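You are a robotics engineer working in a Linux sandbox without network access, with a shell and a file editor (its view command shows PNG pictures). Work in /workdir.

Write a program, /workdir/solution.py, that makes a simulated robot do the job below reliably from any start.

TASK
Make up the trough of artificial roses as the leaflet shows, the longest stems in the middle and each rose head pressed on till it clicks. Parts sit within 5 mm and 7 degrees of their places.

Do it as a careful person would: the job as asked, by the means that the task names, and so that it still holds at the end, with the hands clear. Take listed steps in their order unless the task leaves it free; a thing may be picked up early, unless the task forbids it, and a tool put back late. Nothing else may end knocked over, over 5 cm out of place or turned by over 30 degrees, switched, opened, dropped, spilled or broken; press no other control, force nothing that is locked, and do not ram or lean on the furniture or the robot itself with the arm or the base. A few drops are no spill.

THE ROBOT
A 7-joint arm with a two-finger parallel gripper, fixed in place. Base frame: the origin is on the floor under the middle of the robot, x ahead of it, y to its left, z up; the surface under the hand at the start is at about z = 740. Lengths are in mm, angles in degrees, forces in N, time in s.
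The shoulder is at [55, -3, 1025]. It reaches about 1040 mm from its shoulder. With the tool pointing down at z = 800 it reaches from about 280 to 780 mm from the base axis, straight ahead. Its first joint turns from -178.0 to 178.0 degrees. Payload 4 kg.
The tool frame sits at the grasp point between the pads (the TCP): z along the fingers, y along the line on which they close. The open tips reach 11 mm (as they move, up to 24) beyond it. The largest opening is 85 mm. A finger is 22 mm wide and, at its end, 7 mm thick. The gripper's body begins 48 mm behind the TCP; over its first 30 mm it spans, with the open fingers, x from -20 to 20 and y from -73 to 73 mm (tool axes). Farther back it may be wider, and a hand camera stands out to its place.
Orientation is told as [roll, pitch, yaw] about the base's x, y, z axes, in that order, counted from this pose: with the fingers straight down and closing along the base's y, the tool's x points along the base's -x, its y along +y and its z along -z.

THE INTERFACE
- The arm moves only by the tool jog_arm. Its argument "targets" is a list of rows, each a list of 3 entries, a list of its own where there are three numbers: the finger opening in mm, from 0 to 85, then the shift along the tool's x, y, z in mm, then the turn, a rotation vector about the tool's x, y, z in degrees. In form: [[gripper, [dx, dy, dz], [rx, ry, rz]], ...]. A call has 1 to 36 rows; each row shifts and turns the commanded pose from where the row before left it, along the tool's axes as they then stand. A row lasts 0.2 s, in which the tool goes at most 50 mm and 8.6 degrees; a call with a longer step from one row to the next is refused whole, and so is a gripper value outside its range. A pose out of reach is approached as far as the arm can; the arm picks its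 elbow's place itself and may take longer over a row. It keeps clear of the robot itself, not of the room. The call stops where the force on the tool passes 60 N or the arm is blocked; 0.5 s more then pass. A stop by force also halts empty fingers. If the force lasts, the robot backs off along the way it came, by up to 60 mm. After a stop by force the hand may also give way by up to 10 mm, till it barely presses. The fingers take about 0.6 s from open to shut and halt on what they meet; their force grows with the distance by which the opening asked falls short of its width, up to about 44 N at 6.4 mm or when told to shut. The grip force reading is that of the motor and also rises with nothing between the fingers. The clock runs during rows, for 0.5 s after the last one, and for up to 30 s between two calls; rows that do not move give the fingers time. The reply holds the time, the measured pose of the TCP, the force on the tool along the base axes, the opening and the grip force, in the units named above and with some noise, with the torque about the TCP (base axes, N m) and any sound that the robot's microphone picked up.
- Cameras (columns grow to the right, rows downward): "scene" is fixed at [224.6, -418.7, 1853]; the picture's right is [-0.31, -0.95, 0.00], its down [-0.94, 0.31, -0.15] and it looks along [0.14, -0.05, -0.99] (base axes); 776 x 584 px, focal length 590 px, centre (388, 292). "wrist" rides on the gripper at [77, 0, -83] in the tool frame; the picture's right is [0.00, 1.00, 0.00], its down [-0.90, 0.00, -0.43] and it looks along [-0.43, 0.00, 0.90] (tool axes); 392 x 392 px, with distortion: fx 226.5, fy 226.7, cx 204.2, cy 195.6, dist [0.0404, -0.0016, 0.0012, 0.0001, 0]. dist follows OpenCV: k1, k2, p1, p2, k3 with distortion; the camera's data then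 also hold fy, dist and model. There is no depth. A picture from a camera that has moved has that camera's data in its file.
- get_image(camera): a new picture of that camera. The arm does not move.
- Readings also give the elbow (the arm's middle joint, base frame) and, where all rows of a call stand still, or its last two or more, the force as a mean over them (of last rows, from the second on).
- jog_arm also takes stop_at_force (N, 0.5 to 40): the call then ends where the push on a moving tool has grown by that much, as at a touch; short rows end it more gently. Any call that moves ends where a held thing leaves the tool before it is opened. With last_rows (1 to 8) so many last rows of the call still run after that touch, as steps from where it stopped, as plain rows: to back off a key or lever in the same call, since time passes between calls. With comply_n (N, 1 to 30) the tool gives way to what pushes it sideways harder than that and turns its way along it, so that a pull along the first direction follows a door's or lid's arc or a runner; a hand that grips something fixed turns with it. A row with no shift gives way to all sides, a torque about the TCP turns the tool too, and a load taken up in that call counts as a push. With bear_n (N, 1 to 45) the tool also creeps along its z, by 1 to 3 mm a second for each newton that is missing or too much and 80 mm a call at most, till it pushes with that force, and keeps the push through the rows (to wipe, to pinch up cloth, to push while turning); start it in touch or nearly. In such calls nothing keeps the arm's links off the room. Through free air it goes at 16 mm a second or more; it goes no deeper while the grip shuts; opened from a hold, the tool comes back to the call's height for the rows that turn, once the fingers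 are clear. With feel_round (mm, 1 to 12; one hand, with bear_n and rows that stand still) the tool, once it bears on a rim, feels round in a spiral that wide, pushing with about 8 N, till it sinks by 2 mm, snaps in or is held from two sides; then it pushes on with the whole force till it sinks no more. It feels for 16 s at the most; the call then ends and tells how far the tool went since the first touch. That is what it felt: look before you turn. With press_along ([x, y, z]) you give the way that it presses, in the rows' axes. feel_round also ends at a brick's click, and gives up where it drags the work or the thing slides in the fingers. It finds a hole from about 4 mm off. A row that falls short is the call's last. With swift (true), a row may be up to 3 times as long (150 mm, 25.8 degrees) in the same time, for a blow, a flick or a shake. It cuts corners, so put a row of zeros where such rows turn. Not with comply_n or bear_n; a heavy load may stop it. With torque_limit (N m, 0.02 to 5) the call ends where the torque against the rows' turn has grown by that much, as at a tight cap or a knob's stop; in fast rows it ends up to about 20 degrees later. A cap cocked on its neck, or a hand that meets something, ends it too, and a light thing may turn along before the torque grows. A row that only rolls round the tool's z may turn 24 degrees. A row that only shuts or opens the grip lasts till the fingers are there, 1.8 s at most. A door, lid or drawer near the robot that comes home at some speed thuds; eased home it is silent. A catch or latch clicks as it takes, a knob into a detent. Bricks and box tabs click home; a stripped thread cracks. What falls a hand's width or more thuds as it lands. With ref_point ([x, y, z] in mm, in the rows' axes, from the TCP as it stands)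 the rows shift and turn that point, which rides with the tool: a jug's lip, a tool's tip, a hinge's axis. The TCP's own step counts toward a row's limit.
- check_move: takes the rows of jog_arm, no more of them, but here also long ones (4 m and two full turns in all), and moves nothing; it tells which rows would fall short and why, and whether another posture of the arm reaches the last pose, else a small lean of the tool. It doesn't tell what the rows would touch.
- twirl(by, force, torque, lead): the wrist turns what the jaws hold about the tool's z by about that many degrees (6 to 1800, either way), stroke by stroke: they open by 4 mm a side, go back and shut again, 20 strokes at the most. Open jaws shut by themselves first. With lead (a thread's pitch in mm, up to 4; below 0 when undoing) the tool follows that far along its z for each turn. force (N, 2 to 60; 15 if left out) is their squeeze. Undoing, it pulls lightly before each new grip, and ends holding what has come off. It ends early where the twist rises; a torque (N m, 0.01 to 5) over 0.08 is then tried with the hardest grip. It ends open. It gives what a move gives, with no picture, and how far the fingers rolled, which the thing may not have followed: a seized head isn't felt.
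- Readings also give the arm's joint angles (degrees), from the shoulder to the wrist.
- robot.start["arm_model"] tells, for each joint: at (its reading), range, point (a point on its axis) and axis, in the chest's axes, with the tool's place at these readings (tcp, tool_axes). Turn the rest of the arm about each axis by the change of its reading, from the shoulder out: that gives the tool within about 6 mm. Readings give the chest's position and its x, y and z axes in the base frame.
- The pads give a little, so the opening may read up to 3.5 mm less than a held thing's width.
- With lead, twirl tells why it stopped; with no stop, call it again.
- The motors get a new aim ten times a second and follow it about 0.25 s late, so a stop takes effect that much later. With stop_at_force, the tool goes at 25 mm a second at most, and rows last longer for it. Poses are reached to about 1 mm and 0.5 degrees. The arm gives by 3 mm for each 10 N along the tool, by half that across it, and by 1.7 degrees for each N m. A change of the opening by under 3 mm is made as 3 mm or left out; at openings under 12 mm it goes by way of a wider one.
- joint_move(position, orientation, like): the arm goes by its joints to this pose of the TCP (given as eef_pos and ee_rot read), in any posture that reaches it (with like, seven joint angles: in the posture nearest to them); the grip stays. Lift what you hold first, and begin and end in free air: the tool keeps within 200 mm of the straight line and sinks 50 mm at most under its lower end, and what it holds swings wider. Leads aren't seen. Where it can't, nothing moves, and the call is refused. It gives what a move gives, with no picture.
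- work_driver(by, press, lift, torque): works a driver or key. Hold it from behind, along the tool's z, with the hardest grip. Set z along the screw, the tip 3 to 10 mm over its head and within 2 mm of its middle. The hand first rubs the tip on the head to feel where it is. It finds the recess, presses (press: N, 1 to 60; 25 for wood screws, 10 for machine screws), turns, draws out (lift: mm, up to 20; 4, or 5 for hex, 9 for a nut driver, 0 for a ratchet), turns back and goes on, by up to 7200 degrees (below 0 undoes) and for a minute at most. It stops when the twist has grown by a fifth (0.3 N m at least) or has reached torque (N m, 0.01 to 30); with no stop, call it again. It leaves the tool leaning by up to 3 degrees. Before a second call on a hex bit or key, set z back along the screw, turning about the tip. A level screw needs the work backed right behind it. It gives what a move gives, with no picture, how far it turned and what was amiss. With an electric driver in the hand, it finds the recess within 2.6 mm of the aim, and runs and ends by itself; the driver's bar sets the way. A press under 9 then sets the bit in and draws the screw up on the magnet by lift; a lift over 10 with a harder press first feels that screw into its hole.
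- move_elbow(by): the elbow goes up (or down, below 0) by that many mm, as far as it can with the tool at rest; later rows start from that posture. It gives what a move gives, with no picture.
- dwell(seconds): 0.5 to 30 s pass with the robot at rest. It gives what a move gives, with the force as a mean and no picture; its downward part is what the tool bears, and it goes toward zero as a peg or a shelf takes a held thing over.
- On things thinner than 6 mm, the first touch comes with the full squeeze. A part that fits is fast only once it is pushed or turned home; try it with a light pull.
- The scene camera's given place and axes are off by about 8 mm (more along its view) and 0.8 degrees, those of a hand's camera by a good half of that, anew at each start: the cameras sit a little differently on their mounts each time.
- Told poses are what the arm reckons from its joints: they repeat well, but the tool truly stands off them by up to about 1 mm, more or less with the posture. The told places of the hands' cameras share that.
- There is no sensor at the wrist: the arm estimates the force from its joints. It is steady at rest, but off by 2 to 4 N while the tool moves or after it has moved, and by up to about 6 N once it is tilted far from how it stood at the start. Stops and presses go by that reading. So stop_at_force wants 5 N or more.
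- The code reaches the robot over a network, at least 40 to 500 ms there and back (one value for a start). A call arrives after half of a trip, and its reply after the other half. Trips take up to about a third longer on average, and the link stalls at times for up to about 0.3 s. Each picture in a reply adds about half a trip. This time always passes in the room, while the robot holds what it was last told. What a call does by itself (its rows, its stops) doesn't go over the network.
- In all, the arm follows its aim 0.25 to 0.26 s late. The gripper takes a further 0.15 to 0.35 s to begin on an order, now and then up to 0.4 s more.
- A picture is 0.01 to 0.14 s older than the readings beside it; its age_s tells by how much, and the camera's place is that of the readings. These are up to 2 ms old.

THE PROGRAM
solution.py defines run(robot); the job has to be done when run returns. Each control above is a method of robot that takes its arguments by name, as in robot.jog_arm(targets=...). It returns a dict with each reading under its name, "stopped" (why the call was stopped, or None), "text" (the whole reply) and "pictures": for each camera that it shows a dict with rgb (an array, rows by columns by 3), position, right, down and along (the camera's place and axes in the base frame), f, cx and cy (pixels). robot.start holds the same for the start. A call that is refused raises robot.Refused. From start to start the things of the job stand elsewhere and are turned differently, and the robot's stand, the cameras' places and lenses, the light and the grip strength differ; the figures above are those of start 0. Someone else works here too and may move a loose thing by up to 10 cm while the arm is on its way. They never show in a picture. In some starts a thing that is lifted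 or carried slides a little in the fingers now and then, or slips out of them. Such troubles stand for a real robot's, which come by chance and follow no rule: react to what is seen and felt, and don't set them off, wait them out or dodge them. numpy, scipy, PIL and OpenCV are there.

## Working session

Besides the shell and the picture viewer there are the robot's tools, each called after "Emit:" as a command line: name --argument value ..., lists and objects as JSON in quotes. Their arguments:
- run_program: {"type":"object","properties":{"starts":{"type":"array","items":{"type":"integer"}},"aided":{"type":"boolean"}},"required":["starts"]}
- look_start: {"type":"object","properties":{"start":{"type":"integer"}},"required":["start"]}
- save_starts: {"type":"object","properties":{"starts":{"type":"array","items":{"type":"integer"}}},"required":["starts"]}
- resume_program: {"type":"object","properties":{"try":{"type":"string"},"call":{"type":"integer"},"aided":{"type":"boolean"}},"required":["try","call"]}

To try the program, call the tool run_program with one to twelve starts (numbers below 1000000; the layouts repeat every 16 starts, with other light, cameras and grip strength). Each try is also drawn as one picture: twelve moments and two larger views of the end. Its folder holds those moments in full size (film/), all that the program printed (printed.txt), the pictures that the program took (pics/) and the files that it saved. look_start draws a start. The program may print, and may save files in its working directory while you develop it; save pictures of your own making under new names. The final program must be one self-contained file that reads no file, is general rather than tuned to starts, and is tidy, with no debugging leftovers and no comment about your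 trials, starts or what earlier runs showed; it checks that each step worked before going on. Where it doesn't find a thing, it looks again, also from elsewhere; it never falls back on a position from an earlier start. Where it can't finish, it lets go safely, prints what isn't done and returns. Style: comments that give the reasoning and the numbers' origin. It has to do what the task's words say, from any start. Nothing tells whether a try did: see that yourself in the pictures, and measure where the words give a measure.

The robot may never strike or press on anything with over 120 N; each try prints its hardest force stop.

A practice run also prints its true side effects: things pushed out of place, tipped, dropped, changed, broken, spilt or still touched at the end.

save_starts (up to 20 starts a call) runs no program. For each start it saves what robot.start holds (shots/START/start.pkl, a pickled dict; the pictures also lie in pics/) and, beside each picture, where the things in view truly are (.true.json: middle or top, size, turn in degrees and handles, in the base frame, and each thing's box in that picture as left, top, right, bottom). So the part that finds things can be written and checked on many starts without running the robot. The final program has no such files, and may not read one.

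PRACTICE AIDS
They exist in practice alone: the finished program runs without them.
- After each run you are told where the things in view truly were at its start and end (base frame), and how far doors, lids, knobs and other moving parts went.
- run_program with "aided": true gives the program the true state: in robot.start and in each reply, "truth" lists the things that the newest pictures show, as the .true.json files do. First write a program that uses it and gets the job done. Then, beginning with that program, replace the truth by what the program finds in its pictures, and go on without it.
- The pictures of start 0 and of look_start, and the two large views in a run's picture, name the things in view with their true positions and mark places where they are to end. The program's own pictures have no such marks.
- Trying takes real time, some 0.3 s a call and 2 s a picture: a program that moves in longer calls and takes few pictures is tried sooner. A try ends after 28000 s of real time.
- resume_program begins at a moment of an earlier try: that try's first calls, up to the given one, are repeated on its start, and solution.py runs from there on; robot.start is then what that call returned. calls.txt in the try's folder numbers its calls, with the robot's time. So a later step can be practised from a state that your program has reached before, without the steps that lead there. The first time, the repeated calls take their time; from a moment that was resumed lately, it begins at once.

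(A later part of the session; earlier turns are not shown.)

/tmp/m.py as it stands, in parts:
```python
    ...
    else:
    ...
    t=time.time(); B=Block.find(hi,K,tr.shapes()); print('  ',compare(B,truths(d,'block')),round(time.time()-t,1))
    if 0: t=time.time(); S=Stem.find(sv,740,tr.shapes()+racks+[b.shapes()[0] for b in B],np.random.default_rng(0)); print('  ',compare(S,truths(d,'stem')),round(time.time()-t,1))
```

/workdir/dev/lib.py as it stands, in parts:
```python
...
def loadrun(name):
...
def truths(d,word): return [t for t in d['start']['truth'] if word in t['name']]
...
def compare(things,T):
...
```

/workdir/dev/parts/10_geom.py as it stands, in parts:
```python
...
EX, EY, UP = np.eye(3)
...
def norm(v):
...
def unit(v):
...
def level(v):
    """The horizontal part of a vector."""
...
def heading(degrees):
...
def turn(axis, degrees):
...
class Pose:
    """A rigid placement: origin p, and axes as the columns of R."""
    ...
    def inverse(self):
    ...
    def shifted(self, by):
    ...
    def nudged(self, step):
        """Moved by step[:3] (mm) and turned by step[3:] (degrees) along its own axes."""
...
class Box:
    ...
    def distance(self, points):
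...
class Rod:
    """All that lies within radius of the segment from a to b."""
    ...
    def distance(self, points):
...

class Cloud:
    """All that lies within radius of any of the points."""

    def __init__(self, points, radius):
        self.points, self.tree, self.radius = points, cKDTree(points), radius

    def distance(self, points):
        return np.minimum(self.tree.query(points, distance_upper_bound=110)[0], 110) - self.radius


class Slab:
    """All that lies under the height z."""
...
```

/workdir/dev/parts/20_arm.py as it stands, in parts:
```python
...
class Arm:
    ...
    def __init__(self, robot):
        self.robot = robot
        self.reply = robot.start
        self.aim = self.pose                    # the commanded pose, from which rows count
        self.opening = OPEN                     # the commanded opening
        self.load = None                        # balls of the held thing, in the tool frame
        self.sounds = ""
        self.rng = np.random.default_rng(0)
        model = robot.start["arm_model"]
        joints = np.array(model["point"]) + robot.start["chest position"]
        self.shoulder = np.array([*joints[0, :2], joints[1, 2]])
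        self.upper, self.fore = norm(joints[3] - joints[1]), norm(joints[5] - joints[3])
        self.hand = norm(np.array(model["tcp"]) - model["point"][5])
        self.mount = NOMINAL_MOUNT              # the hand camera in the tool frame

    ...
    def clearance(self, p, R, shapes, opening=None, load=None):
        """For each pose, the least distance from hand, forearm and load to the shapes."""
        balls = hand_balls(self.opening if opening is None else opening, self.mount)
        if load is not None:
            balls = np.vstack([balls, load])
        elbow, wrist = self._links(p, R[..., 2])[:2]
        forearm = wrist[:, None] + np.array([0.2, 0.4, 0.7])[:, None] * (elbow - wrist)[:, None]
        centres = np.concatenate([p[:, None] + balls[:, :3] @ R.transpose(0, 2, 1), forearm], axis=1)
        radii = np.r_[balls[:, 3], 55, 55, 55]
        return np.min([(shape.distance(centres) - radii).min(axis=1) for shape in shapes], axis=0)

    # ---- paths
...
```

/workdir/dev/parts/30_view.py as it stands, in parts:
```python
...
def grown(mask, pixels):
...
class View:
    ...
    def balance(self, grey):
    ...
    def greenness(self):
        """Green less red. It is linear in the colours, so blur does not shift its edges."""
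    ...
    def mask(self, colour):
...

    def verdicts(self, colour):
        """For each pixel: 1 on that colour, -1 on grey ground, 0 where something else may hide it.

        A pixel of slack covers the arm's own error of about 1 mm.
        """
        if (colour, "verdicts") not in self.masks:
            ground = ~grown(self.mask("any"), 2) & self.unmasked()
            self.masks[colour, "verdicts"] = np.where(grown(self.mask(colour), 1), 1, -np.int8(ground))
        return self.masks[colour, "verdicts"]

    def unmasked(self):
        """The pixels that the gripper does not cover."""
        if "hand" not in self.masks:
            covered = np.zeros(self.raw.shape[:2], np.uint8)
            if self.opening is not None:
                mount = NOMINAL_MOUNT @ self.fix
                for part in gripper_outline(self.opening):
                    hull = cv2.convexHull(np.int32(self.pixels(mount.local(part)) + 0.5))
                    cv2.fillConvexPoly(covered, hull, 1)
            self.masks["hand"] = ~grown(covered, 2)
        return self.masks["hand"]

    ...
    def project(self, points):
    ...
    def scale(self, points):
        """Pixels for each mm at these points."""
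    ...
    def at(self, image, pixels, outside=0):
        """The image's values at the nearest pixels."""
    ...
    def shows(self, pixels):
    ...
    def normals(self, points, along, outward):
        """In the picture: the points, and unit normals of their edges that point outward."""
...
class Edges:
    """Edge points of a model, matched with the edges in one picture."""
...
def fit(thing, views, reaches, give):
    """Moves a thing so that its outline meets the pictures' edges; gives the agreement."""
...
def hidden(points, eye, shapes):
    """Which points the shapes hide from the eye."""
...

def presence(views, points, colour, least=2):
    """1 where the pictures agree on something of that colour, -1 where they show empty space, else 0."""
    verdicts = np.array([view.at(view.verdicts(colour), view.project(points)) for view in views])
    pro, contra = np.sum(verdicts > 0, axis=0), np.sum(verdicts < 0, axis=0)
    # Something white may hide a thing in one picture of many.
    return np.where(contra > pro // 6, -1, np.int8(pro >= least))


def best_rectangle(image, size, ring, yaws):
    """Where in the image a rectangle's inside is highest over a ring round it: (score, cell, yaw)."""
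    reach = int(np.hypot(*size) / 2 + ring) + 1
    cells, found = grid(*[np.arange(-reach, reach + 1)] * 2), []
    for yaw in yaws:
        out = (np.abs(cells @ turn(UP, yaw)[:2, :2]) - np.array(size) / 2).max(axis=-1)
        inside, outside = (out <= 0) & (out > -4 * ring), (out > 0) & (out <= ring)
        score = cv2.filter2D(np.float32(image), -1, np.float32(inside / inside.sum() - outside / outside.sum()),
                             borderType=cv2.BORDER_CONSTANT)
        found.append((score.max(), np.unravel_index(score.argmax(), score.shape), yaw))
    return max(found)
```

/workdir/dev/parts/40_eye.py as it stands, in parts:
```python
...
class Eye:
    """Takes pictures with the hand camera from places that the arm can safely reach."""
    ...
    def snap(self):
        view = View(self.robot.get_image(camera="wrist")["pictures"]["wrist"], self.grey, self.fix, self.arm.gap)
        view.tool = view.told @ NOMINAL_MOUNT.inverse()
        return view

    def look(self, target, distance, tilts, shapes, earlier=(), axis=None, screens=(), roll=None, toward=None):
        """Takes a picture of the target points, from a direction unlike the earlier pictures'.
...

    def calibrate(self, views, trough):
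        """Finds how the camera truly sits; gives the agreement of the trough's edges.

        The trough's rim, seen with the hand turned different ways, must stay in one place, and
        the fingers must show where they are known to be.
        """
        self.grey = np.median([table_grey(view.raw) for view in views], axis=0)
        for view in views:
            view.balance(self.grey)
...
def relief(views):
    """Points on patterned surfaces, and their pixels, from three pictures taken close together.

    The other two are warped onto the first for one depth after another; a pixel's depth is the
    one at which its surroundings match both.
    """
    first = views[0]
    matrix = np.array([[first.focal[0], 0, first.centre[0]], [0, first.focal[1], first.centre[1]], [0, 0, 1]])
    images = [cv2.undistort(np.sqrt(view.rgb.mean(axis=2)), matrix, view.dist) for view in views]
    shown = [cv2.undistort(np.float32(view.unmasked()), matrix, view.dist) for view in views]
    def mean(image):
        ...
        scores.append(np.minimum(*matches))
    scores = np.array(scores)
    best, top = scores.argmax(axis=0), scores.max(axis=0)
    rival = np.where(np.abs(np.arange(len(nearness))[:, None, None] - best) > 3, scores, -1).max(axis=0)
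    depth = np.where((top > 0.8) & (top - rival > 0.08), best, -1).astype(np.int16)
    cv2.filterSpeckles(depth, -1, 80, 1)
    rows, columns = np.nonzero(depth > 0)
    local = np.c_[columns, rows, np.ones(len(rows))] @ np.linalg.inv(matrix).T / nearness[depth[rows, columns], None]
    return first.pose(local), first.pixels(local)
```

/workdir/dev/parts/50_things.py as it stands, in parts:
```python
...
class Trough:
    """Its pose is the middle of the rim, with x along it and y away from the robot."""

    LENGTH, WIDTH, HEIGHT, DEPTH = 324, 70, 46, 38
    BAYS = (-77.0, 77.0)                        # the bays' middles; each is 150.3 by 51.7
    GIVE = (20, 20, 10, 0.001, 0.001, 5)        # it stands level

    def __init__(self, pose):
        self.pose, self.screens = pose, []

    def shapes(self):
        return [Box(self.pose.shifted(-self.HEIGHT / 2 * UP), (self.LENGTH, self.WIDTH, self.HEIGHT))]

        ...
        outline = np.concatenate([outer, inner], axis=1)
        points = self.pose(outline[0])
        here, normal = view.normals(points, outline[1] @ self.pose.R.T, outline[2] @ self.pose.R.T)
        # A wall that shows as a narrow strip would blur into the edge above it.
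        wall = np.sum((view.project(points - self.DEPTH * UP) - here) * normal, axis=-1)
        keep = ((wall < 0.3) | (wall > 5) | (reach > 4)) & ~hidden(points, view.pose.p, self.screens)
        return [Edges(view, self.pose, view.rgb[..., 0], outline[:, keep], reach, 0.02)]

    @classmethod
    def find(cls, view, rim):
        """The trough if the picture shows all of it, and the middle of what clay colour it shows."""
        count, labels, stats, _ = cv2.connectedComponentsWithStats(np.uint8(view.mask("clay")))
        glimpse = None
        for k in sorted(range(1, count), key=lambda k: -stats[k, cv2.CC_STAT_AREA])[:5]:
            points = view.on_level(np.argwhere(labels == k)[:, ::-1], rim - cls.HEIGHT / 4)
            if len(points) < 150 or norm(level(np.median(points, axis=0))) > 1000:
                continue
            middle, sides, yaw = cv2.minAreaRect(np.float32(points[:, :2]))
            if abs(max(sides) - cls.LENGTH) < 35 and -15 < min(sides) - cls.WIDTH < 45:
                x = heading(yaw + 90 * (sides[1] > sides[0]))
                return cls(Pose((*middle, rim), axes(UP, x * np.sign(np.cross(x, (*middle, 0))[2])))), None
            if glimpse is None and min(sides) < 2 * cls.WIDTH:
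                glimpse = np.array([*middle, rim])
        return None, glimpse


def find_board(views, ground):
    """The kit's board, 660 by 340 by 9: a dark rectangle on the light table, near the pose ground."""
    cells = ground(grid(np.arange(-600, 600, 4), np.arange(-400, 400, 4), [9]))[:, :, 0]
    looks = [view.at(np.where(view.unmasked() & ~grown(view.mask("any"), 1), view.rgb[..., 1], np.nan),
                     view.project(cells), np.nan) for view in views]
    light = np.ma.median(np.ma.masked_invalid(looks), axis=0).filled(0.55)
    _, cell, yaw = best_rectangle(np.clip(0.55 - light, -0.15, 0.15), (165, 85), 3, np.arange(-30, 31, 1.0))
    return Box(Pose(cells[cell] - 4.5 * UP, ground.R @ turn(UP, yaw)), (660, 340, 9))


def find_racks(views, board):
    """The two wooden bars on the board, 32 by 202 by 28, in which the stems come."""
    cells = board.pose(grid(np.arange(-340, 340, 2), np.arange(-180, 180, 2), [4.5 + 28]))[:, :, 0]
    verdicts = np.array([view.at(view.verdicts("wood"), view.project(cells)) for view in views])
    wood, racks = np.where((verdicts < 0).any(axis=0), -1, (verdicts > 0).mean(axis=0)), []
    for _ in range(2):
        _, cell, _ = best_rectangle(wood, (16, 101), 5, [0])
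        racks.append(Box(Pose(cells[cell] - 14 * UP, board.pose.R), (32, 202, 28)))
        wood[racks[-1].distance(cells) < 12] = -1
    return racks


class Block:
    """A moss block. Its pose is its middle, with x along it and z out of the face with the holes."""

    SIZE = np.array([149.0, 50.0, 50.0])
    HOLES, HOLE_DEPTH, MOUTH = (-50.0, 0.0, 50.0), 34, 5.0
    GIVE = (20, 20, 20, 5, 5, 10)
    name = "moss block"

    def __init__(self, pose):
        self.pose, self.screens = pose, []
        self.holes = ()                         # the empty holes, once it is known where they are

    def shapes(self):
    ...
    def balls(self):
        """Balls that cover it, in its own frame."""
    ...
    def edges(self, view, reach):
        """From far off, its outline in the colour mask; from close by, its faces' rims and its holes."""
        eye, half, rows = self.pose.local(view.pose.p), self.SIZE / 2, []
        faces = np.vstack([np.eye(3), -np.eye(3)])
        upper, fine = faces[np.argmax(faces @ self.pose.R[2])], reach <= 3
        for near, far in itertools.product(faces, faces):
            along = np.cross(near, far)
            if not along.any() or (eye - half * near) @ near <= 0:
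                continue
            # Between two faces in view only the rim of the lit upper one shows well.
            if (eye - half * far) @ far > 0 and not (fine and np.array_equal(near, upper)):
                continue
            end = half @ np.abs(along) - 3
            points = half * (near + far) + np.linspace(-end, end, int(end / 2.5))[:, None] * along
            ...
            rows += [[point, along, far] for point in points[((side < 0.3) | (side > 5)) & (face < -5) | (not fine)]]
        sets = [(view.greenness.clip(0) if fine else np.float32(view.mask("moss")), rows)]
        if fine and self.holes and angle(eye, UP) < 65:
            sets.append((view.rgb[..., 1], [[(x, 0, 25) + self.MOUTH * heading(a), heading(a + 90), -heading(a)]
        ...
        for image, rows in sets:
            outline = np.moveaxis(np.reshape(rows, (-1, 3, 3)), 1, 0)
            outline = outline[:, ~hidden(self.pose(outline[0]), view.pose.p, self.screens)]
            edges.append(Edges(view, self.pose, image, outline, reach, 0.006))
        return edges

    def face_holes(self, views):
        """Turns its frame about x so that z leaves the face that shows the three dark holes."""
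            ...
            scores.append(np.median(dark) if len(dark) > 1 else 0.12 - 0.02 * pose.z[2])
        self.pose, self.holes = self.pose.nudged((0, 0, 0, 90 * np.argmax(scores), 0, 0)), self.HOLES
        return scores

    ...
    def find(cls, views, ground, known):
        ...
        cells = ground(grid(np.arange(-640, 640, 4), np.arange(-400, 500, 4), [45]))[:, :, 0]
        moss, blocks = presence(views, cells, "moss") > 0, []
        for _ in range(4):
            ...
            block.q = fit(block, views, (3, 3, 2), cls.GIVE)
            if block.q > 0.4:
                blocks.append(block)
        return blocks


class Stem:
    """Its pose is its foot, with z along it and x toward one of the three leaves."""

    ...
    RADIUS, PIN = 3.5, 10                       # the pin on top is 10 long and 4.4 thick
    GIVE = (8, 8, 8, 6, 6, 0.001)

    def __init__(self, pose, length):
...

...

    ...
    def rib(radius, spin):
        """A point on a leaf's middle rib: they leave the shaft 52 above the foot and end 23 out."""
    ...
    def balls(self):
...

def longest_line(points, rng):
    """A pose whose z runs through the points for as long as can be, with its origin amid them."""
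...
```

View /tmp/a.png

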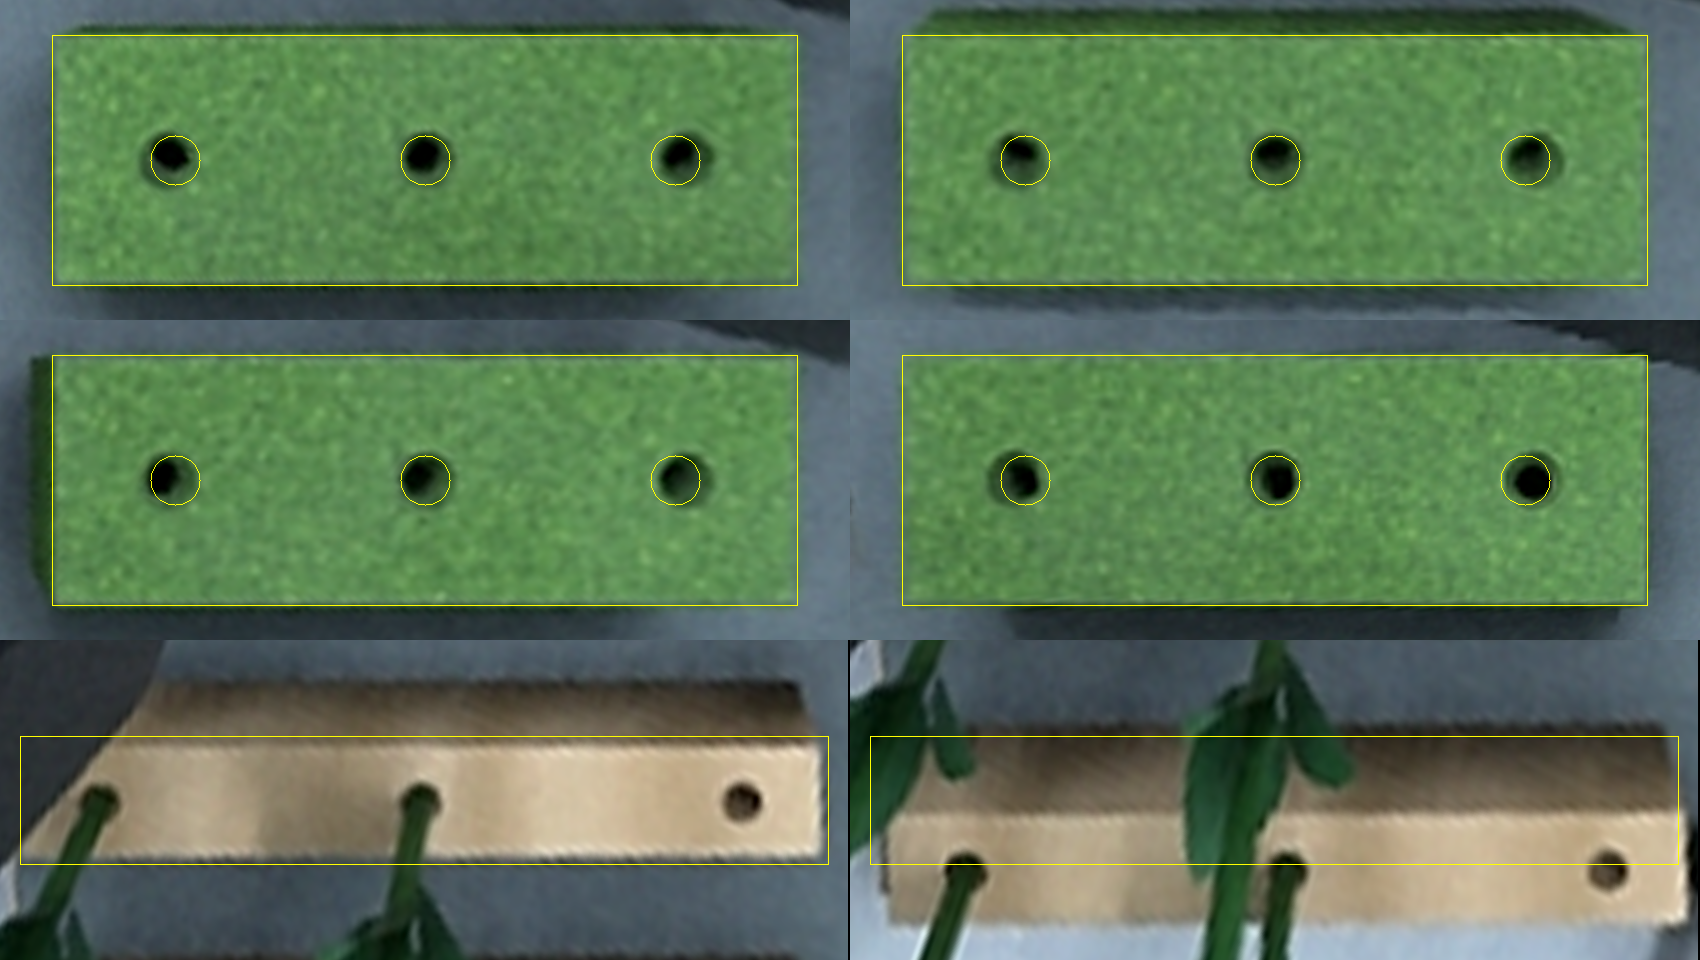

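```bash
cd /workdir; python3 - <<'E'
p='dev/parts/30_view.py'; s=open(p).read()
i=s.index('    def verdicts(self'); j=s.index('    def unmasked')
s=s[:i]+s[j:]
i=s.index('def presence('); j=s.index('def best_rectangle')
s=s[:i]+'''class Witnesses:
    """What several pictures say about where things of one colour are."""

    def __init__(self, views, colour):
        # A pixel says 1 on that colour, -1 on grey ground, and 0 on anything else, which may hide it.
        # A pixel of slack covers the arm's own error of about 1 mm.
        self.views = views
        self.maps = [np.where(grown(view.mask(colour), 1), 1, -np.int8(~grown(view.mask("any"), 1) & view.unmasked()))
                     .astype(np.int8) for view in views]

    def verdicts(self, points):
        return np.array([view.at(image, view.project(points)) for view, image in zip(self.views, self.maps)])

    def presence(self, points, least=2):
        """1 where enough pictures agree on something, -1 where any shows empty space, else 0."""
        verdicts = self.verdicts(points)
        return np.where((verdicts < 0).any(axis=0), -1, np.int8(np.sum(verdicts > 0, axis=0) >= least))

    def explain(self, centres, radii):
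        """What these balls cover no longer speaks for anything else."""
        for view, image in zip(self.views, self.maps):
            covered = np.zeros(image.shape, np.uint8)
            for pixel, radius in zip(view.project(centres), radii * view.scale(centres)):
                cv2.circle(covered, np.int32(pixel + 0.5).tolist(), int(min(radius, 60) + 2.5), 1, -1)
            image[(covered > 0) & (image > 0)] = 0


'''+s[j:]
open(p,'w').write(s)
p='dev/parts/50_things.py'; s=open(p).read()
s=s.replace("BAYS = (-77.0, 77.0)   ","BAYS = (-76.5, 76.5)   ")
s=s.replace('''        sets = [(view.greenness.clip(0) if fine else np.float32(view.mask("moss")), rows)]
'''+s[s.index('        if fine and self.holes'):s.index('    def face_holes')],'''        outline = np.moveaxis(np.reshape(rows, (-1, 3, 3)), 1, 0)
        outline = outline[:, ~hidden(self.pose(outline[0]), view.pose.p, self.screens)]
        image = view.greenness.clip(0) if fine else np.float32(view.mask("moss"))
        return [Edges(view, self.pose, image, outline, reach, 0.006)]

''').replace("its faces' rims and its holes.","its faces' rims.")
s=s.replace("HOLES, HOLE_DEPTH, MOUTH = (-50.0, 0.0, 50.0), 34, 5.0","HOLES, HOLE_DEPTH = (-51.0, 0.0, 51.0), 34").replace('''        self.holes = ()                         # the empty holes, once it is known where they are
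''','').replace("self.pose, self.holes = self.pose.nudged((0, 0, 0, 90 * np.argmax(scores), 0, 0)), self.HOLES","self.pose = self.pose.nudged((0, 0, 0, 90 * np.argmax(scores), 0, 0))")
s=s.replace('''np.array([view.at(view.verdicts("wood"), view.project(cells)) for view in views])''','Witnesses(views, "wood").verdicts(cells)').replace("32 by 202","28 by 200").replace("(16, 101), 5","(15, 101), 5").replace("(32, 202, 28)","(30, 202, 28)")
s=s.replace('''presence(views, cells, "moss") > 0, []''','''Witnesses(views, "moss").presence(cells) > 0, []''')
s=s.replace('''            if block.q > 0.4:
''','''            if block.q > 0.4 and all(norm(block.pose.p - other.pose.p) > 40 for other in blocks):
''')
i=s.index('    @classmethod\n    def along'); j=s.index('def longest_line')
s=s[:i]+'''    @classmethod
    def along(cls, witnesses, line, hole_floor):
        """The stem that best explains the pictures along the z of the pose line, and its score in mm.

        The shaft counts by its length where it is seen, and against where it is not. The leaves
        tell which end is the foot. An upright stem has its foot hidden, at hole_floor(place).
        """
        heights, radii, spins = np.arange(-240, 241, 2.0), (7, 14, 21), np.arange(0, 360, 15)
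        feet, places = np.arange(len(heights)), line(heights[:, None] * UP)
        shaft = np.r_[0, np.cumsum(2 * witnesses.presence(places) - 0.2)]
        best = []
        for way in (1, -1):
            ribs = np.array([[cls.rib(r, a) for r in radii] for a in spins]) * (1, way, way)
            leaves = witnesses.presence(line(heights[:, None, None, None] * UP + ribs)).mean(axis=2)
            leaves = 40 * leaves.reshape(len(heights), 3, -1).mean(axis=1)
            if abs(line.z[2]) > 0.9:
                leaves -= 500 * ((way * line.z[2] < 0) | (np.abs(places[:, 2] - hole_floor(line.p)) > 2))[:, None]
            for length in cls.NAMES:
                tops = np.clip(feet + way * (length // 2), 0, len(heights))
                scores = (way * (shaft[tops] - shaft[feet]))[:, None] + leaves
                foot, spin = np.unravel_index(scores.argmax(), scores.shape)
                pose = line.nudged((0, 0, heights[foot], 90 - 90 * way, 0, 0)) @ Pose(R=turn(UP, spins[spin]))
                best.append((scores.max(), cls(pose, length)))
        return max(best, key=lambda entry: entry[0])[::-1]

    def refine(self, views, reaches=(3, 2, 2)):
        """Fits it to the pictures; an upright one keeps its height, which its hole gives."""
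        self.pose = self.pose.nudged((0, 0, 0, 0, 0, 0))
        return fit(self, views, reaches, (8, 8, 0.3 if self.pose.z[2] > 0.9 else 8, 6, 6, 0.001))

    @classmethod
    def find(cls, views, table, hole_floor, solids, known, rng):
        """The stems over the table, other than the known ones; solids are the other things' shapes."""
        witnesses, points = Witnesses(views, "stem"), []
        for view in views:
            rays = view.rays(np.argwhere(view.mask("stem"))[::2, ::-1])
            tried = (view.pose.p + rays[:, None] * np.arange(90, 750, 2.5)[:, None]).reshape(-1, 3)
            tried = tried[(tried[:, 2] > table - 5) & (tried[:, 2] < table + 240)]
            points.append(tried[witnesses.presence(tried) > 0])
        points = 2.0 * np.unique(np.rint(np.vstack(points) / 2), axis=0)
        points = points[np.min([shape.distance(points) for shape in solids], axis=0) > 5]
        stems, misses = list(known), 0
        while misses < 5:
            for stem in stems:
                witnesses.explain(stem.pose(stem.balls()[:, :3]), 1.3 * stem.balls()[:, 3])
            points = points[witnesses.presence(points, 3) > 0]
            if len(points) < 20:
                break
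            line = first = longest_line(points, rng)
            for reaches in ((5, 4, 3), (3, 2)):
                stem, score = cls.along(witnesses, line, hole_floor)
                stem.screens = solids + [shape for other in stems for shape in other.shapes()]
                stem.q = stem.refine(views, reaches); stem.s = score
                line = stem.pose.nudged((0, 0, stem.length / 2, 0, 0, 0))
            if score > 0.55 * stem.length and stem.q > 0.55:
                stems.append(stem)
            else:
                misses += 1
                points = points[Rod(first((0, 0, -90)), first((0, 0, 90)), 3).distance(points) > 0]
        return stems[len(known):]


'''+s[j:]
s=s.replace('''        self.pose = self.pose.nudged((0, 0, 0, 0, 0, 0))\n''','').replace("    GIVE = (8, 8, 8, 6, 6, 0.001)\n","")
open(p,'w').write(s)
E
sed -i 's/^    if 0: t=time.time(); S=Stem.find(sv,740,tr.shapes()+racks+\[b.shapes()\[0\] for b in B\],/    t=time.time(); S=Stem.find(sv,740,lambda p:753,tr.shapes()+racks+[b.shapes()[0] for b in B],[],/' /tmp/m.py;  python3 /tmp/m.py r3 r4 r5 r9 r13 12 21 27 10 7 4 8 13 | grep -v board | grep -v moss
```

```text
   6/6 medi d3.9 t2/2 q0.81 s120.0 | long d4.2 t2/2 q0.80 s161.0 | long d4.1 t0/0 q0.83 s163.0 | medi d3.8 t2/2 q0.88 s139.0 | shor d2.0 t82/81 q0.93 s125.0 | shor d2.9 t82/81 q0.96 s121.0 2.8
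   6/6 medi d2.6 t89/90 q0.97 s166.0 | long d4.8 t2/2 q0.68 s188.0 | long d4.7 t101/101 q0.96 s176.0 | shor d3.6 t77/78 q0.92 s144.0 | medi d4.4 t2/2 q0.88 s123.0 | shor d5.2 t0/0 q0.77 s109.0 2.8
   6/6 medi d2.6 t81/81 q0.92 s152.0 | medi d3.2 t89/88 q0.89 s161.0 | long d5.0 t1/0 q0.73 s179.0 | long d4.9 t0/0 q0.80 s166.0 | shor d3.1 t82/81 q0.93 s132.0 | shor d3.9 t82/81 q0.94 s126.0 2.2
   6/6 long d4.2 t0/0 q0.73 s166.0 | long d3.8 t2/2 q0.67 s206.0 | shor d2.0 t81/81 q0.90 s121.0 | medi d3.1 t2/2 q0.78 s134.0 | medi d3.1 t2/2 q0.74 s116.0 | shor d4.6 t1/0 q0.85 s119.0 1.8
   6/6 long d3.8 t102/101 q0.95 s188.0 | medi d3.3 t99/81 q0.85 s139.0 | long d3.3 t2/2 q0.82 s188.0 | medi d2.1 t2/2 q0.87 s125.0 | shor d3.1 t0/0 q0.85 s114.0 | shor d3.4 t0/0 q0.83 s104.0 2.8
   6/6 shor d3.3 t82/81 q0.96 s143.0 | medi d4.7 t81/81 q0.98 s139.0 | long d6.1 t102/101 q0.87 s176.0 | long d4.5 t90/90 q0.98 s197.0 | medi d3.9 t2/2 q0.95 s149.0 | shor d3.4 t0/0 q0.80 s116.0 2.9
   6/6 medi d2.5 t81/81 q0.89 s161.0 | medi d3.1 t89/88 q0.91 s152.0 | long d3.7 t0/0 q0.85 s192.0 | long d3.9 t0/0 q0.87 s188.0 | shor d3.0 t82/81 q0.93 s126.0 | shor d3.7 t82/81 q0.88 s121.0 3.0
   3/6 long d4.6 t0/0 q0.88 s192.0 | shor!!long stem d32.8 t6/2 q0.61 s114.0 | medi d4.3 t2/2 q0.85 s157.0 2.3
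   7/6 long d4.0 t102/101 q0.94 s188.0 | long d4.2 t2/2 q0.84 s206.0 | medi d4.8 t2/2 q0.94 s147.0 | shor d4.4 t1/0 q0.90 s129.0 | medi d4.9 t2/2 q0.91 s161.0 | shor d4.8 t0/0 q0.84 s109.0 | shor!!long stem d464.2 t54/2 q0.60 s86.0 3.1
   5/6 long d4.5 t2/2 q0.83 s197.0 | medi d3.7 t2/2 q0.89 s161.0 | long d4.5 t0/0 q0.81 s174.0 | medi d5.2 t2/2 q0.83 s145.0 | shor d5.1 t0/0 q0.73 s122.0 2.9
   6/6 medi d3.0 t89/90 q0.88 s170.0 | long d4.5 t101/101 q0.83 s170.0 | long d5.2 t2/2 q0.76 s188.0 | medi d5.1 t2/2 q0.70 s134.0 | shor d3.7 t77/78 q0.89 s143.0 | shor d4.8 t1/0 q0.79 s85.0 2.8
   6/6 medi d3.9 t106/74 q0.95 s143.0 | long d3.9 t102/101 q0.94 s188.0 | long d4.1 t2/2 q0.87 s197.0 | medi d4.5 t2/2 q0.95 s143.0 | shor d5.2 t0/0 q0.90 s120.0 | shor d5.4 t0/0 q0.82 s121.0 2.9
   5/6 long d4.0 t102/101 q0.94 s188.0 | medi!!long stem d14.4 t2/2 q0.81 s179.0 | medi d6.0 t99/81 q0.73 s153.0 | shor d3.2 t1/0 q0.67 s120.0 | shor!!medium stem d16.1 t2/2 q0.76 s100.0 2.7
```

```bash
cd /workdir; python3 - <<'E'
p='dev/parts/50_things.py'; s=open(p).read()
i=s.index('        heights, radii, spins = np.arange(-240'); j=s.index('    def refine(self')
s=s[:i]+'''        heights, spins = np.arange(-240, 241, 2.0), np.arange(0, 120, 8)
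        blade = np.array([cls.rib(r, 0) + w * half * EY for r, half in ((6, 6), (10, 9), (14, 9), (18, 6), (22, 1))
                          for w in (-1, 0, 1)])
        blades = np.array([np.vstack([blade @ turn(UP, spin + a).T for a in (0, 120, 240)]) for spin in spins])
        places = line(heights[:, None] * UP)
        shaft = np.r_[0, np.cumsum(2 * witnesses.presence(places) - 0.2)]
        guesses = []
        for way, length in itertools.product((1, -1), cls.NAMES):
            scores = way * (shaft[np.clip(np.arange(len(heights)) + way * (length // 2), 0, len(heights))] - shaft[:-1])
            if abs(line.z[2]) > 0.9:
                scores -= 500 * ((way * line.z[2] < 0) | (np.abs(places[:, 2] - hole_floor(line.p)) > 2))
            guesses += [(scores[k], line.nudged((0, 0, heights[k], 90 - 90 * way, 0, 0)), length)
                        for k in np.argsort(-scores)[:12]]
        best = (None, -np.inf)
        for score, pose, length in guesses:
            if score > max(guess[0] for guess in guesses) - 40:
                leaves = 80 * witnesses.support(pose(blades)).mean(axis=1) - 40
                if score + leaves.max() > best[1]:
                    best = (cls(pose @ Pose(R=turn(UP, spins[leaves.argmax()])), length), score + leaves.max())
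        return best

'''+s[j:]
open(p,'w').write(s)
p='dev/parts/30_view.py'; s=open(p).read()
s=s.replace('''        self.views = views
        self.maps''','''        self.views, self.colour = views, colour
        self.maps''').replace('''    def explain(self''','''    def support(self, points):
        """From -1 to 1: how well the points keep within that colour's exact outlines."""
        total, count = 0, 0
        for view in self.views:
            pixels = view.project(points)
            inside, other = view.at(view.mask(self.colour), pixels), view.at(view.mask("any"), pixels)
            total, count = total + np.where(inside, 1, np.where(other, 0, -1)) * view.shows(pixels), count + view.shows(pixels)
        return total / np.maximum(count, 2)

    def explain(self''')
open(p,'w').write(s)
E
python3 /tmp/m.py r3 r4 r5 r9 r13 12 21 27 10 7 4 8 13 | grep -v board | grep -v moss
```

```text
   6/6 medi d3.6 t2/2 q0.86 s97.0 | long d4.1 t2/2 q0.80 s138.0 | long d4.1 t0/0 q0.83 s141.0 | medi d3.9 t2/2 q0.87 s98.0 | shor d2.1 t82/81 q0.94 s108.0 | shor d2.9 t82/81 q0.97 s90.0 1.9
   6/6 medi d2.6 t89/90 q0.96 s146.0 | long d4.4 t2/2 q0.72 s162.0 | long d4.7 t101/101 q0.98 s158.0 | shor d3.6 t77/78 q0.93 s108.0 | medi d4.5 t2/2 q0.87 s89.0 | shor d5.1 t0/0 q0.74 s73.0 3.6
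   6/6 medi d2.6 t81/81 q0.92 s130.0 | medi d3.2 t89/88 q0.90 s133.0 | long d5.1 t1/0 q0.73 s142.0 | long d5.1 t0/0 q0.80 s145.0 | shor d3.9 t82/81 q0.94 s84.0 | shor d3.1 t82/81 q0.94 s105.0 2.3
   6/6 long d4.2 t0/0 q0.74 s140.0 | long d4.1 t2/2 q0.72 s163.0 | medi d3.1 t2/2 q0.79 s107.0 | medi d3.1 t2/2 q0.74 s90.0 | shor d1.9 t81/81 q0.92 s85.0 | shor d4.5 t1/0 q0.88 s81.0 1.9
   6/6 long d3.8 t102/101 q0.97 s160.0 | medi d3.0 t81/81 q0.92 s119.0 | long d2.8 t2/2 q0.86 s170.0 | medi d2.2 t2/2 q0.88 s106.0 | shor d3.7 t0/0 q0.78 s87.0 | shor d3.4 t0/0 q0.84 s98.0 2.2
   6/6 shor d3.3 t82/81 q0.96 s120.0 | medi d4.7 t81/81 q0.99 s105.0 | long d4.8 t102/101 q0.96 s153.0 | long d4.5 t90/90 q0.98 s180.0 | medi d3.8 t2/2 q0.97 s112.0 | shor d3.7 t0/0 q0.84 s81.0 4.0
   6/6 medi d2.4 t81/81 q0.90 s140.0 | medi d3.2 t89/88 q0.90 s118.0 | shor d3.7 t82/81 q0.94 s77.0 | long d4.0 t0/0 q0.88 s153.0 | long d3.7 t0/0 q0.86 s157.0 | shor d3.0 t82/81 q0.94 s103.0 3.1
   2/6 long d4.6 t0/0 q0.87 s151.0 | medi d5.7 t4/2 q0.56 s116.0 1.8
   6/6 long d4.0 t102/101 q0.95 s158.0 | long d4.0 t2/2 q0.87 s176.0 | medi d4.9 t2/2 q0.91 s120.0 | medi d5.0 t2/2 q0.89 s128.0 | shor d4.5 t0/0 q0.91 s96.0 | shor d4.9 t1/0 q0.83 s83.0 3.0
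   5/6 long d4.3 t2/2 q0.84 s165.0 | shor d5.0 t0/0 q0.86 s89.0 | medi d4.8 t2/2 q0.86 s119.0 | long d4.7 t0/0 q0.82 s148.0 | medi d3.6 t2/2 q0.86 s124.0 3.2
   5/6 medi d3.0 t89/90 q0.88 s143.0 | long d4.4 t101/101 q0.84 s145.0 | long d4.8 t2/2 q0.75 s160.0 | medi d4.8 t2/2 q0.75 s99.0 | shor d3.7 t77/78 q0.89 s112.0 2.9
   6/6 medi d4.0 t74/74 q0.97 s123.0 | long d3.9 t102/101 q0.96 s160.0 | long d4.1 t2/2 q0.84 s168.0 | medi d4.5 t2/2 q0.95 s116.0 | shor d5.5 t0/0 q0.85 s81.0 | shor d5.3 t0/0 q0.90 s102.0 3.5
   4/6 long d4.0 t102/101 q0.96 s161.0 | medi!!long stem d15.3 t2/2 q0.81 s138.0 | medi d5.8 t81/81 q0.77 s123.0 | shor d3.1 t1/0 q0.71 s97.0 2.8
```

```bash
cd /workdir; python3 - <<'E'
p='dev/parts/10_geom.py'; s=open(p).read()
s=s.replace('''class Cloud:''','''class Drum:
    """A cylinder round the pose's z, from the height low to high."""

    def __init__(self, pose, low, high, radius):
        self.pose, self.half = pose.shifted(pose.z * (low + high) / 2), np.array([radius, (high - low) / 2])

    def distance(self, points):
        local = self.pose.local(points)
        out = np.stack([norm(local[..., :2]), np.abs(local[..., 2])], axis=-1) - self.half
        return norm(np.maximum(out, 0)) + np.minimum(out.max(axis=-1), 0)


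class Cloud:''')
s+='''

def distance(shapes, points):
    return np.min([shape.distance(points) for shape in shapes], axis=0)


def shapes_of(things):
    return [shape for thing in things for shape in thing.shapes()]
'''
open(p,'w').write(s)

p='dev/parts/20_arm.py'; s=open(p).read()
s=s.replace('''        return np.min([(shape.distance(centres) - radii).min(axis=1) for shape in shapes], axis=0)
''','''        # Shapes that lie far outside the sphere round all these balls need no closer look.
        middle = centres.mean(axis=(0, 1))
        extent = norm(centres - middle).max() + 100
        near = [shape for shape in shapes if isinstance(shape, Cloud) or shape.distance(middle) < extent]
        return (distance(near + [Slab(0)], centres) - radii).min(axis=1)
''')
s=s.replace('''                self.aim = self.pose
                return self.reply["stopped"] or "fell short"
''','''                # After a touch the commanded pose stays on the rows' line; otherwise it is the measured one.
                way = unit(last.p - poses[at].p) * ("row's line" in self.reply["text"])
                self.aim = last.shifted(way * (way @ (self.pose.p - last.p))) if way.any() else self.pose
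                return self.reply["stopped"] or "fell short"
''')
open(p,'w').write(s)

p='dev/parts/40_eye.py'; s=open(p).read()
s=s.replace('''        view.tool = view.told @ NOMINAL_MOUNT.inverse()
''','''        # The picture tells where the tool has come to rest; the next moves count from there.
        view.tool = self.arm.aim = view.told @ NOMINAL_MOUNT.inverse()
''')
s=s.replace('''    def calibrate(self''','''    def triple(self, target, distance, tilts, shapes, **wishes):
        """Three pictures for relief(), 45 mm apart; the steps lead back toward the robot."""
        views = [self.look(target, distance, tilts, shapes, **wishes)]
        start, inward = self.arm.aim, unit(level(self.arm.shoulder - self.arm.aim.p))
        for side in (45, -45):
            self.arm.line(start.shifted(turn(UP, side) @ inward * 45))
            views.append(self.snap())
        return views

    def calibrate(self''')
s=s.replace('''"""Points on patterned surfaces, and their pixels, from three pictures taken close together.''','''"""Points on patterned surfaces, and their colours' names, from three pictures taken close together.''')
s=s.replace('''    return first.pose(local), first.pixels(local)''','''    names = ("green", "pink", "yellow", "clay", "wood")
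    return first.pose(local), np.select([first.at(first.mask(n), first.pixels(local), False) for n in names], names, "white")''')
open(p,'w').write(s)

p='dev/parts/50_things.py'; s=open(p).read()
s=s.replace("score > 0.55 * stem.length","score > 0.45 * stem.length").replace("points[np.min([shape.distance(points) for shape in solids], axis=0) > 5]","points[distance(solids, points) > 5]").replace("[shape for other in stems for shape in other.shapes()]","shapes_of(stems)")
s=s.replace('''        return stems[len(known):]''','''        return stems[len(known):], points''').replace('''"""The stems over the table, other than the known ones; solids are the other things' shapes."""''','''"""The stems other than the known ones, and green points left over; solids are the other things."""''')
s+='''

class Head:
    """A rose head. Its pose is the mouth of its socket, with z toward the bloom."""

    HEIGHT, WIDTH = 44, 44
    SOCKET = 11                                 # how much of a stem it takes in
    PEG = 16                                    # how high over the board it comes, on a peg 14 thick

    def __init__(self, pose, colour):
        self.pose, self.colour, self.screens = pose, colour, []
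        self.name = f"{colour} rose head"

    def shapes(self):
        return [Drum(self.pose, 15, self.HEIGHT, self.WIDTH / 2 + 0.5), Drum(self.pose, 0, 15, 7)]

    def balls(self):
        bloom = [(*(14 * heading(a) + z * UP), 8.5) for a in range(0, 360, 30) for z in (24, 36)]
        return np.array(bloom + [(0, 0, 6, 6.5), (0, 0, 16, 9), (0, 0, 35, 9)])

    def edges(self, view, reach):
        """The sides of the green calyx and of the peg under it: both have less blue than the board."""
        sight = unit(self.pose.local(view.pose.p))
        side = unit(np.cross(sight, UP))
        # The bloom hides what lies above the line that grazes it, 21 out and 24 up.
        highest = min(10, 22 - 21 * sight[2] / max(norm(level(sight)), 0.01))
        rows = [[z * UP + s * (7 if z < 0 else 6 + 0.06 * z) * side, UP, s * side]
                for z in np.arange(-14, highest, 2) for s in (-1, 1) if z != 0]
        outline = np.moveaxis(np.reshape(rows, (-1, 3, 3)), 1, 0)
        points = self.pose(outline[0])
        here, normal = view.normals(points, outline[1] @ self.pose.R.T, outline[2] @ self.pose.R.T)
        bare = ~view.at(view.mask("any"), here + (reach + 3) * normal, True)
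        bare &= ~hidden(points, view.pose.p, self.screens)
        return [Edges(view, self.pose, view.rgb[..., 1] - view.rgb[..., 2], outline[:, bare], reach, 0.006)]

    @classmethod
    def find(cls, points, colours, board_top):
        """Heads among relief points that nothing else explains: lumps of their size that stand alone."""
        heads, left = [], np.ones(len(points), bool)
        cells = np.unique(np.rint(points / 4), axis=0, return_index=True)[1]
        while left[cells].any():
            spots = points[cells[left[cells]]]
            crowd = cKDTree(spots).query_ball_point(spots, 26, return_length=True)
            if crowd.max() < 45:
                break
            middle = spots[crowd.argmax()]
            for _ in range(4):
                lump = spots[norm(spots - middle) < 34]
                middle = np.r_[cv2.minEnclosingCircle(np.float32(lump[:, :2]))[0], np.median(lump[:, 2])]
            apart = norm(level(points - middle))
            inside = (apart < 20) & (np.abs(points[:, 2] - middle[2]) < 25)
            left &= (apart > 34) & (norm(points - spots[crowd.argmax()]) > 5)
            if inside.sum() > 20 and np.count_nonzero(np.abs(apart[cells] - 40) < 6) < 0.25 * len(lump):
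                colour = next((c for c in ("pink", "yellow") if np.mean(colours[inside] == c) > 0.3), "white")
                heads.append(cls(Pose((*middle[:2], board_top + cls.PEG)), colour))
                heads[-1].s = np.percentile(points[inside, 2], 80); heads[-1].q = crowd.max()
        return heads
'''
open(p,'w').write(s)
E
cat > /tmp/m.py <<'E'
import sys,time; sys.path.insert(0,'/workdir/dev')
from lib import *
class A: pass
for s in (3,4,5,9,13):
    d,V=loadrun(f'010_start{s}'); V=V[len(V)-21:]; hi=[V[i] for i in (0,1,4,7)]; sv=[V[i] for i in (4,7,10,11,12,13,14)]; cal=V[:10]
    tr,g=Trough.find(cal[0],795); e=Eye(None,A()); a=e.calibrate(cal,tr); K=Pose(level(tr.pose.p)+740*UP,tr.pose.R)
    for v in V: v.fix=e.fix; v.balance(e.grey)
    board=find_board(hi,K); racks=find_racks(hi+sv,board); B=Block.find(hi,K,tr.shapes())
    sol=shapes_of([tr]+B)+racks
    S,_=Stem.find(sv,740,lambda p:753,sol,[],np.random.default_rng(0))
    R=[relief(V[i:i+3]) for i in (1,4,7)]; P=np.vstack([r[0] for r in R]); C=np.concatenate([r[1] for r in R])
    k=(P[:,2]>740+28)&(P[:,2]<740+125)&(C!='green')&(norm(P-K.p)<700); P,C=P[k],C[k]; k=distance(sol+shapes_of(S),P)>14
    t=time.time(); H=Head.find(P[k],C[k],749); print(s,compare(H,truths(d,'head')),round(time.time()-t,1))
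    for h in H:
        h.screens=shapes_of([o for o in H if o is not h])+sol
        h.q=fit(h,V[18:21],(7,5,3,2),(8,8,.001,.001,.001,.001))
    print('    ',compare(H,truths(d,'head')))
E
python3 /tmp/m.py | sed 's/ t0\/0//g'
```

```text
3 6/6 yell d2.7 q263.00 s806.0 | yell d2.8 q246.00 s808.0 | whit d4.2 q215.00 s814.0 | pink d6.5 q140.00 s802.0 | pink d10.2 q135.00 s803.0 | whit d3.9 q102.00 s805.0 0.2
     6/6 yell d0.3 q0.92 s806.0 | yell d1.1 q0.95 s808.0 | whit d0.7 q0.85 s814.0 | pink d2.2 q0.75 s802.0 | pink d0.8 q0.80 s803.0 | whit d0.1 q0.98 s805.0
4 5/6 pink d1.3 q272.00 s806.0 | yell d0.6 q242.00 s811.0 | yell d2.9 q213.00 s809.0 | pink d9.5 q135.00 s808.0 | whit d1.6 q121.00 s800.0 0.2
     5/6 pink d1.2 q0.53 s806.0 | yell d0.7 q0.81 s811.0 | yell d0.3 q0.63 s809.0 | pink d9.2 q0.38 s808.0 | whit d0.3 q0.69 s800.0
5 6/6 yell d2.3 q276.00 s802.0 | yell d13.6 q245.00 s802.0 | pink d10.5 q128.00 s797.0 | pink d2.9 q128.00 s802.0 | whit d10.0 q78.00 s809.0 | whit d283.6 q47.00 s772.0 0.3
     6/6 yell d0.8 q0.91 s802.0 | yell d1.1 q0.61 s802.0 | pink d2.4 q0.27 s797.0 | pink d1.4 q0.70 s802.0 | whit d3.4 q0.71 s809.0 | whit d283.6 q0.00 s772.0
9 3/6 yell d3.4 q223.00 s804.0 | yell d4.4 q193.00 s804.0 | pink d2.8 q174.00 s798.0 0.3
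     3/6 yell d0.7 q0.79 s804.0 | yell d0.5 q0.86 s804.0 | pink d0.3 q0.45 s798.0
13 5/6 pink d1.4 q268.00 s812.0 | whit d6.9 q235.00 s812.0 | yell d5.4 q223.00 s807.0 | yell d8.0 q150.00 s807.0 | pink d12.7 q116.00 s796.0 0.3
     5/6 pink d0.9 q0.81 s812.0 | whit d2.8 q0.58 s812.0 | yell d1.2 q0.81 s807.0 | yell d0.9 q0.78 s807.0 | pink d6.7 q0.27 s796.0
```

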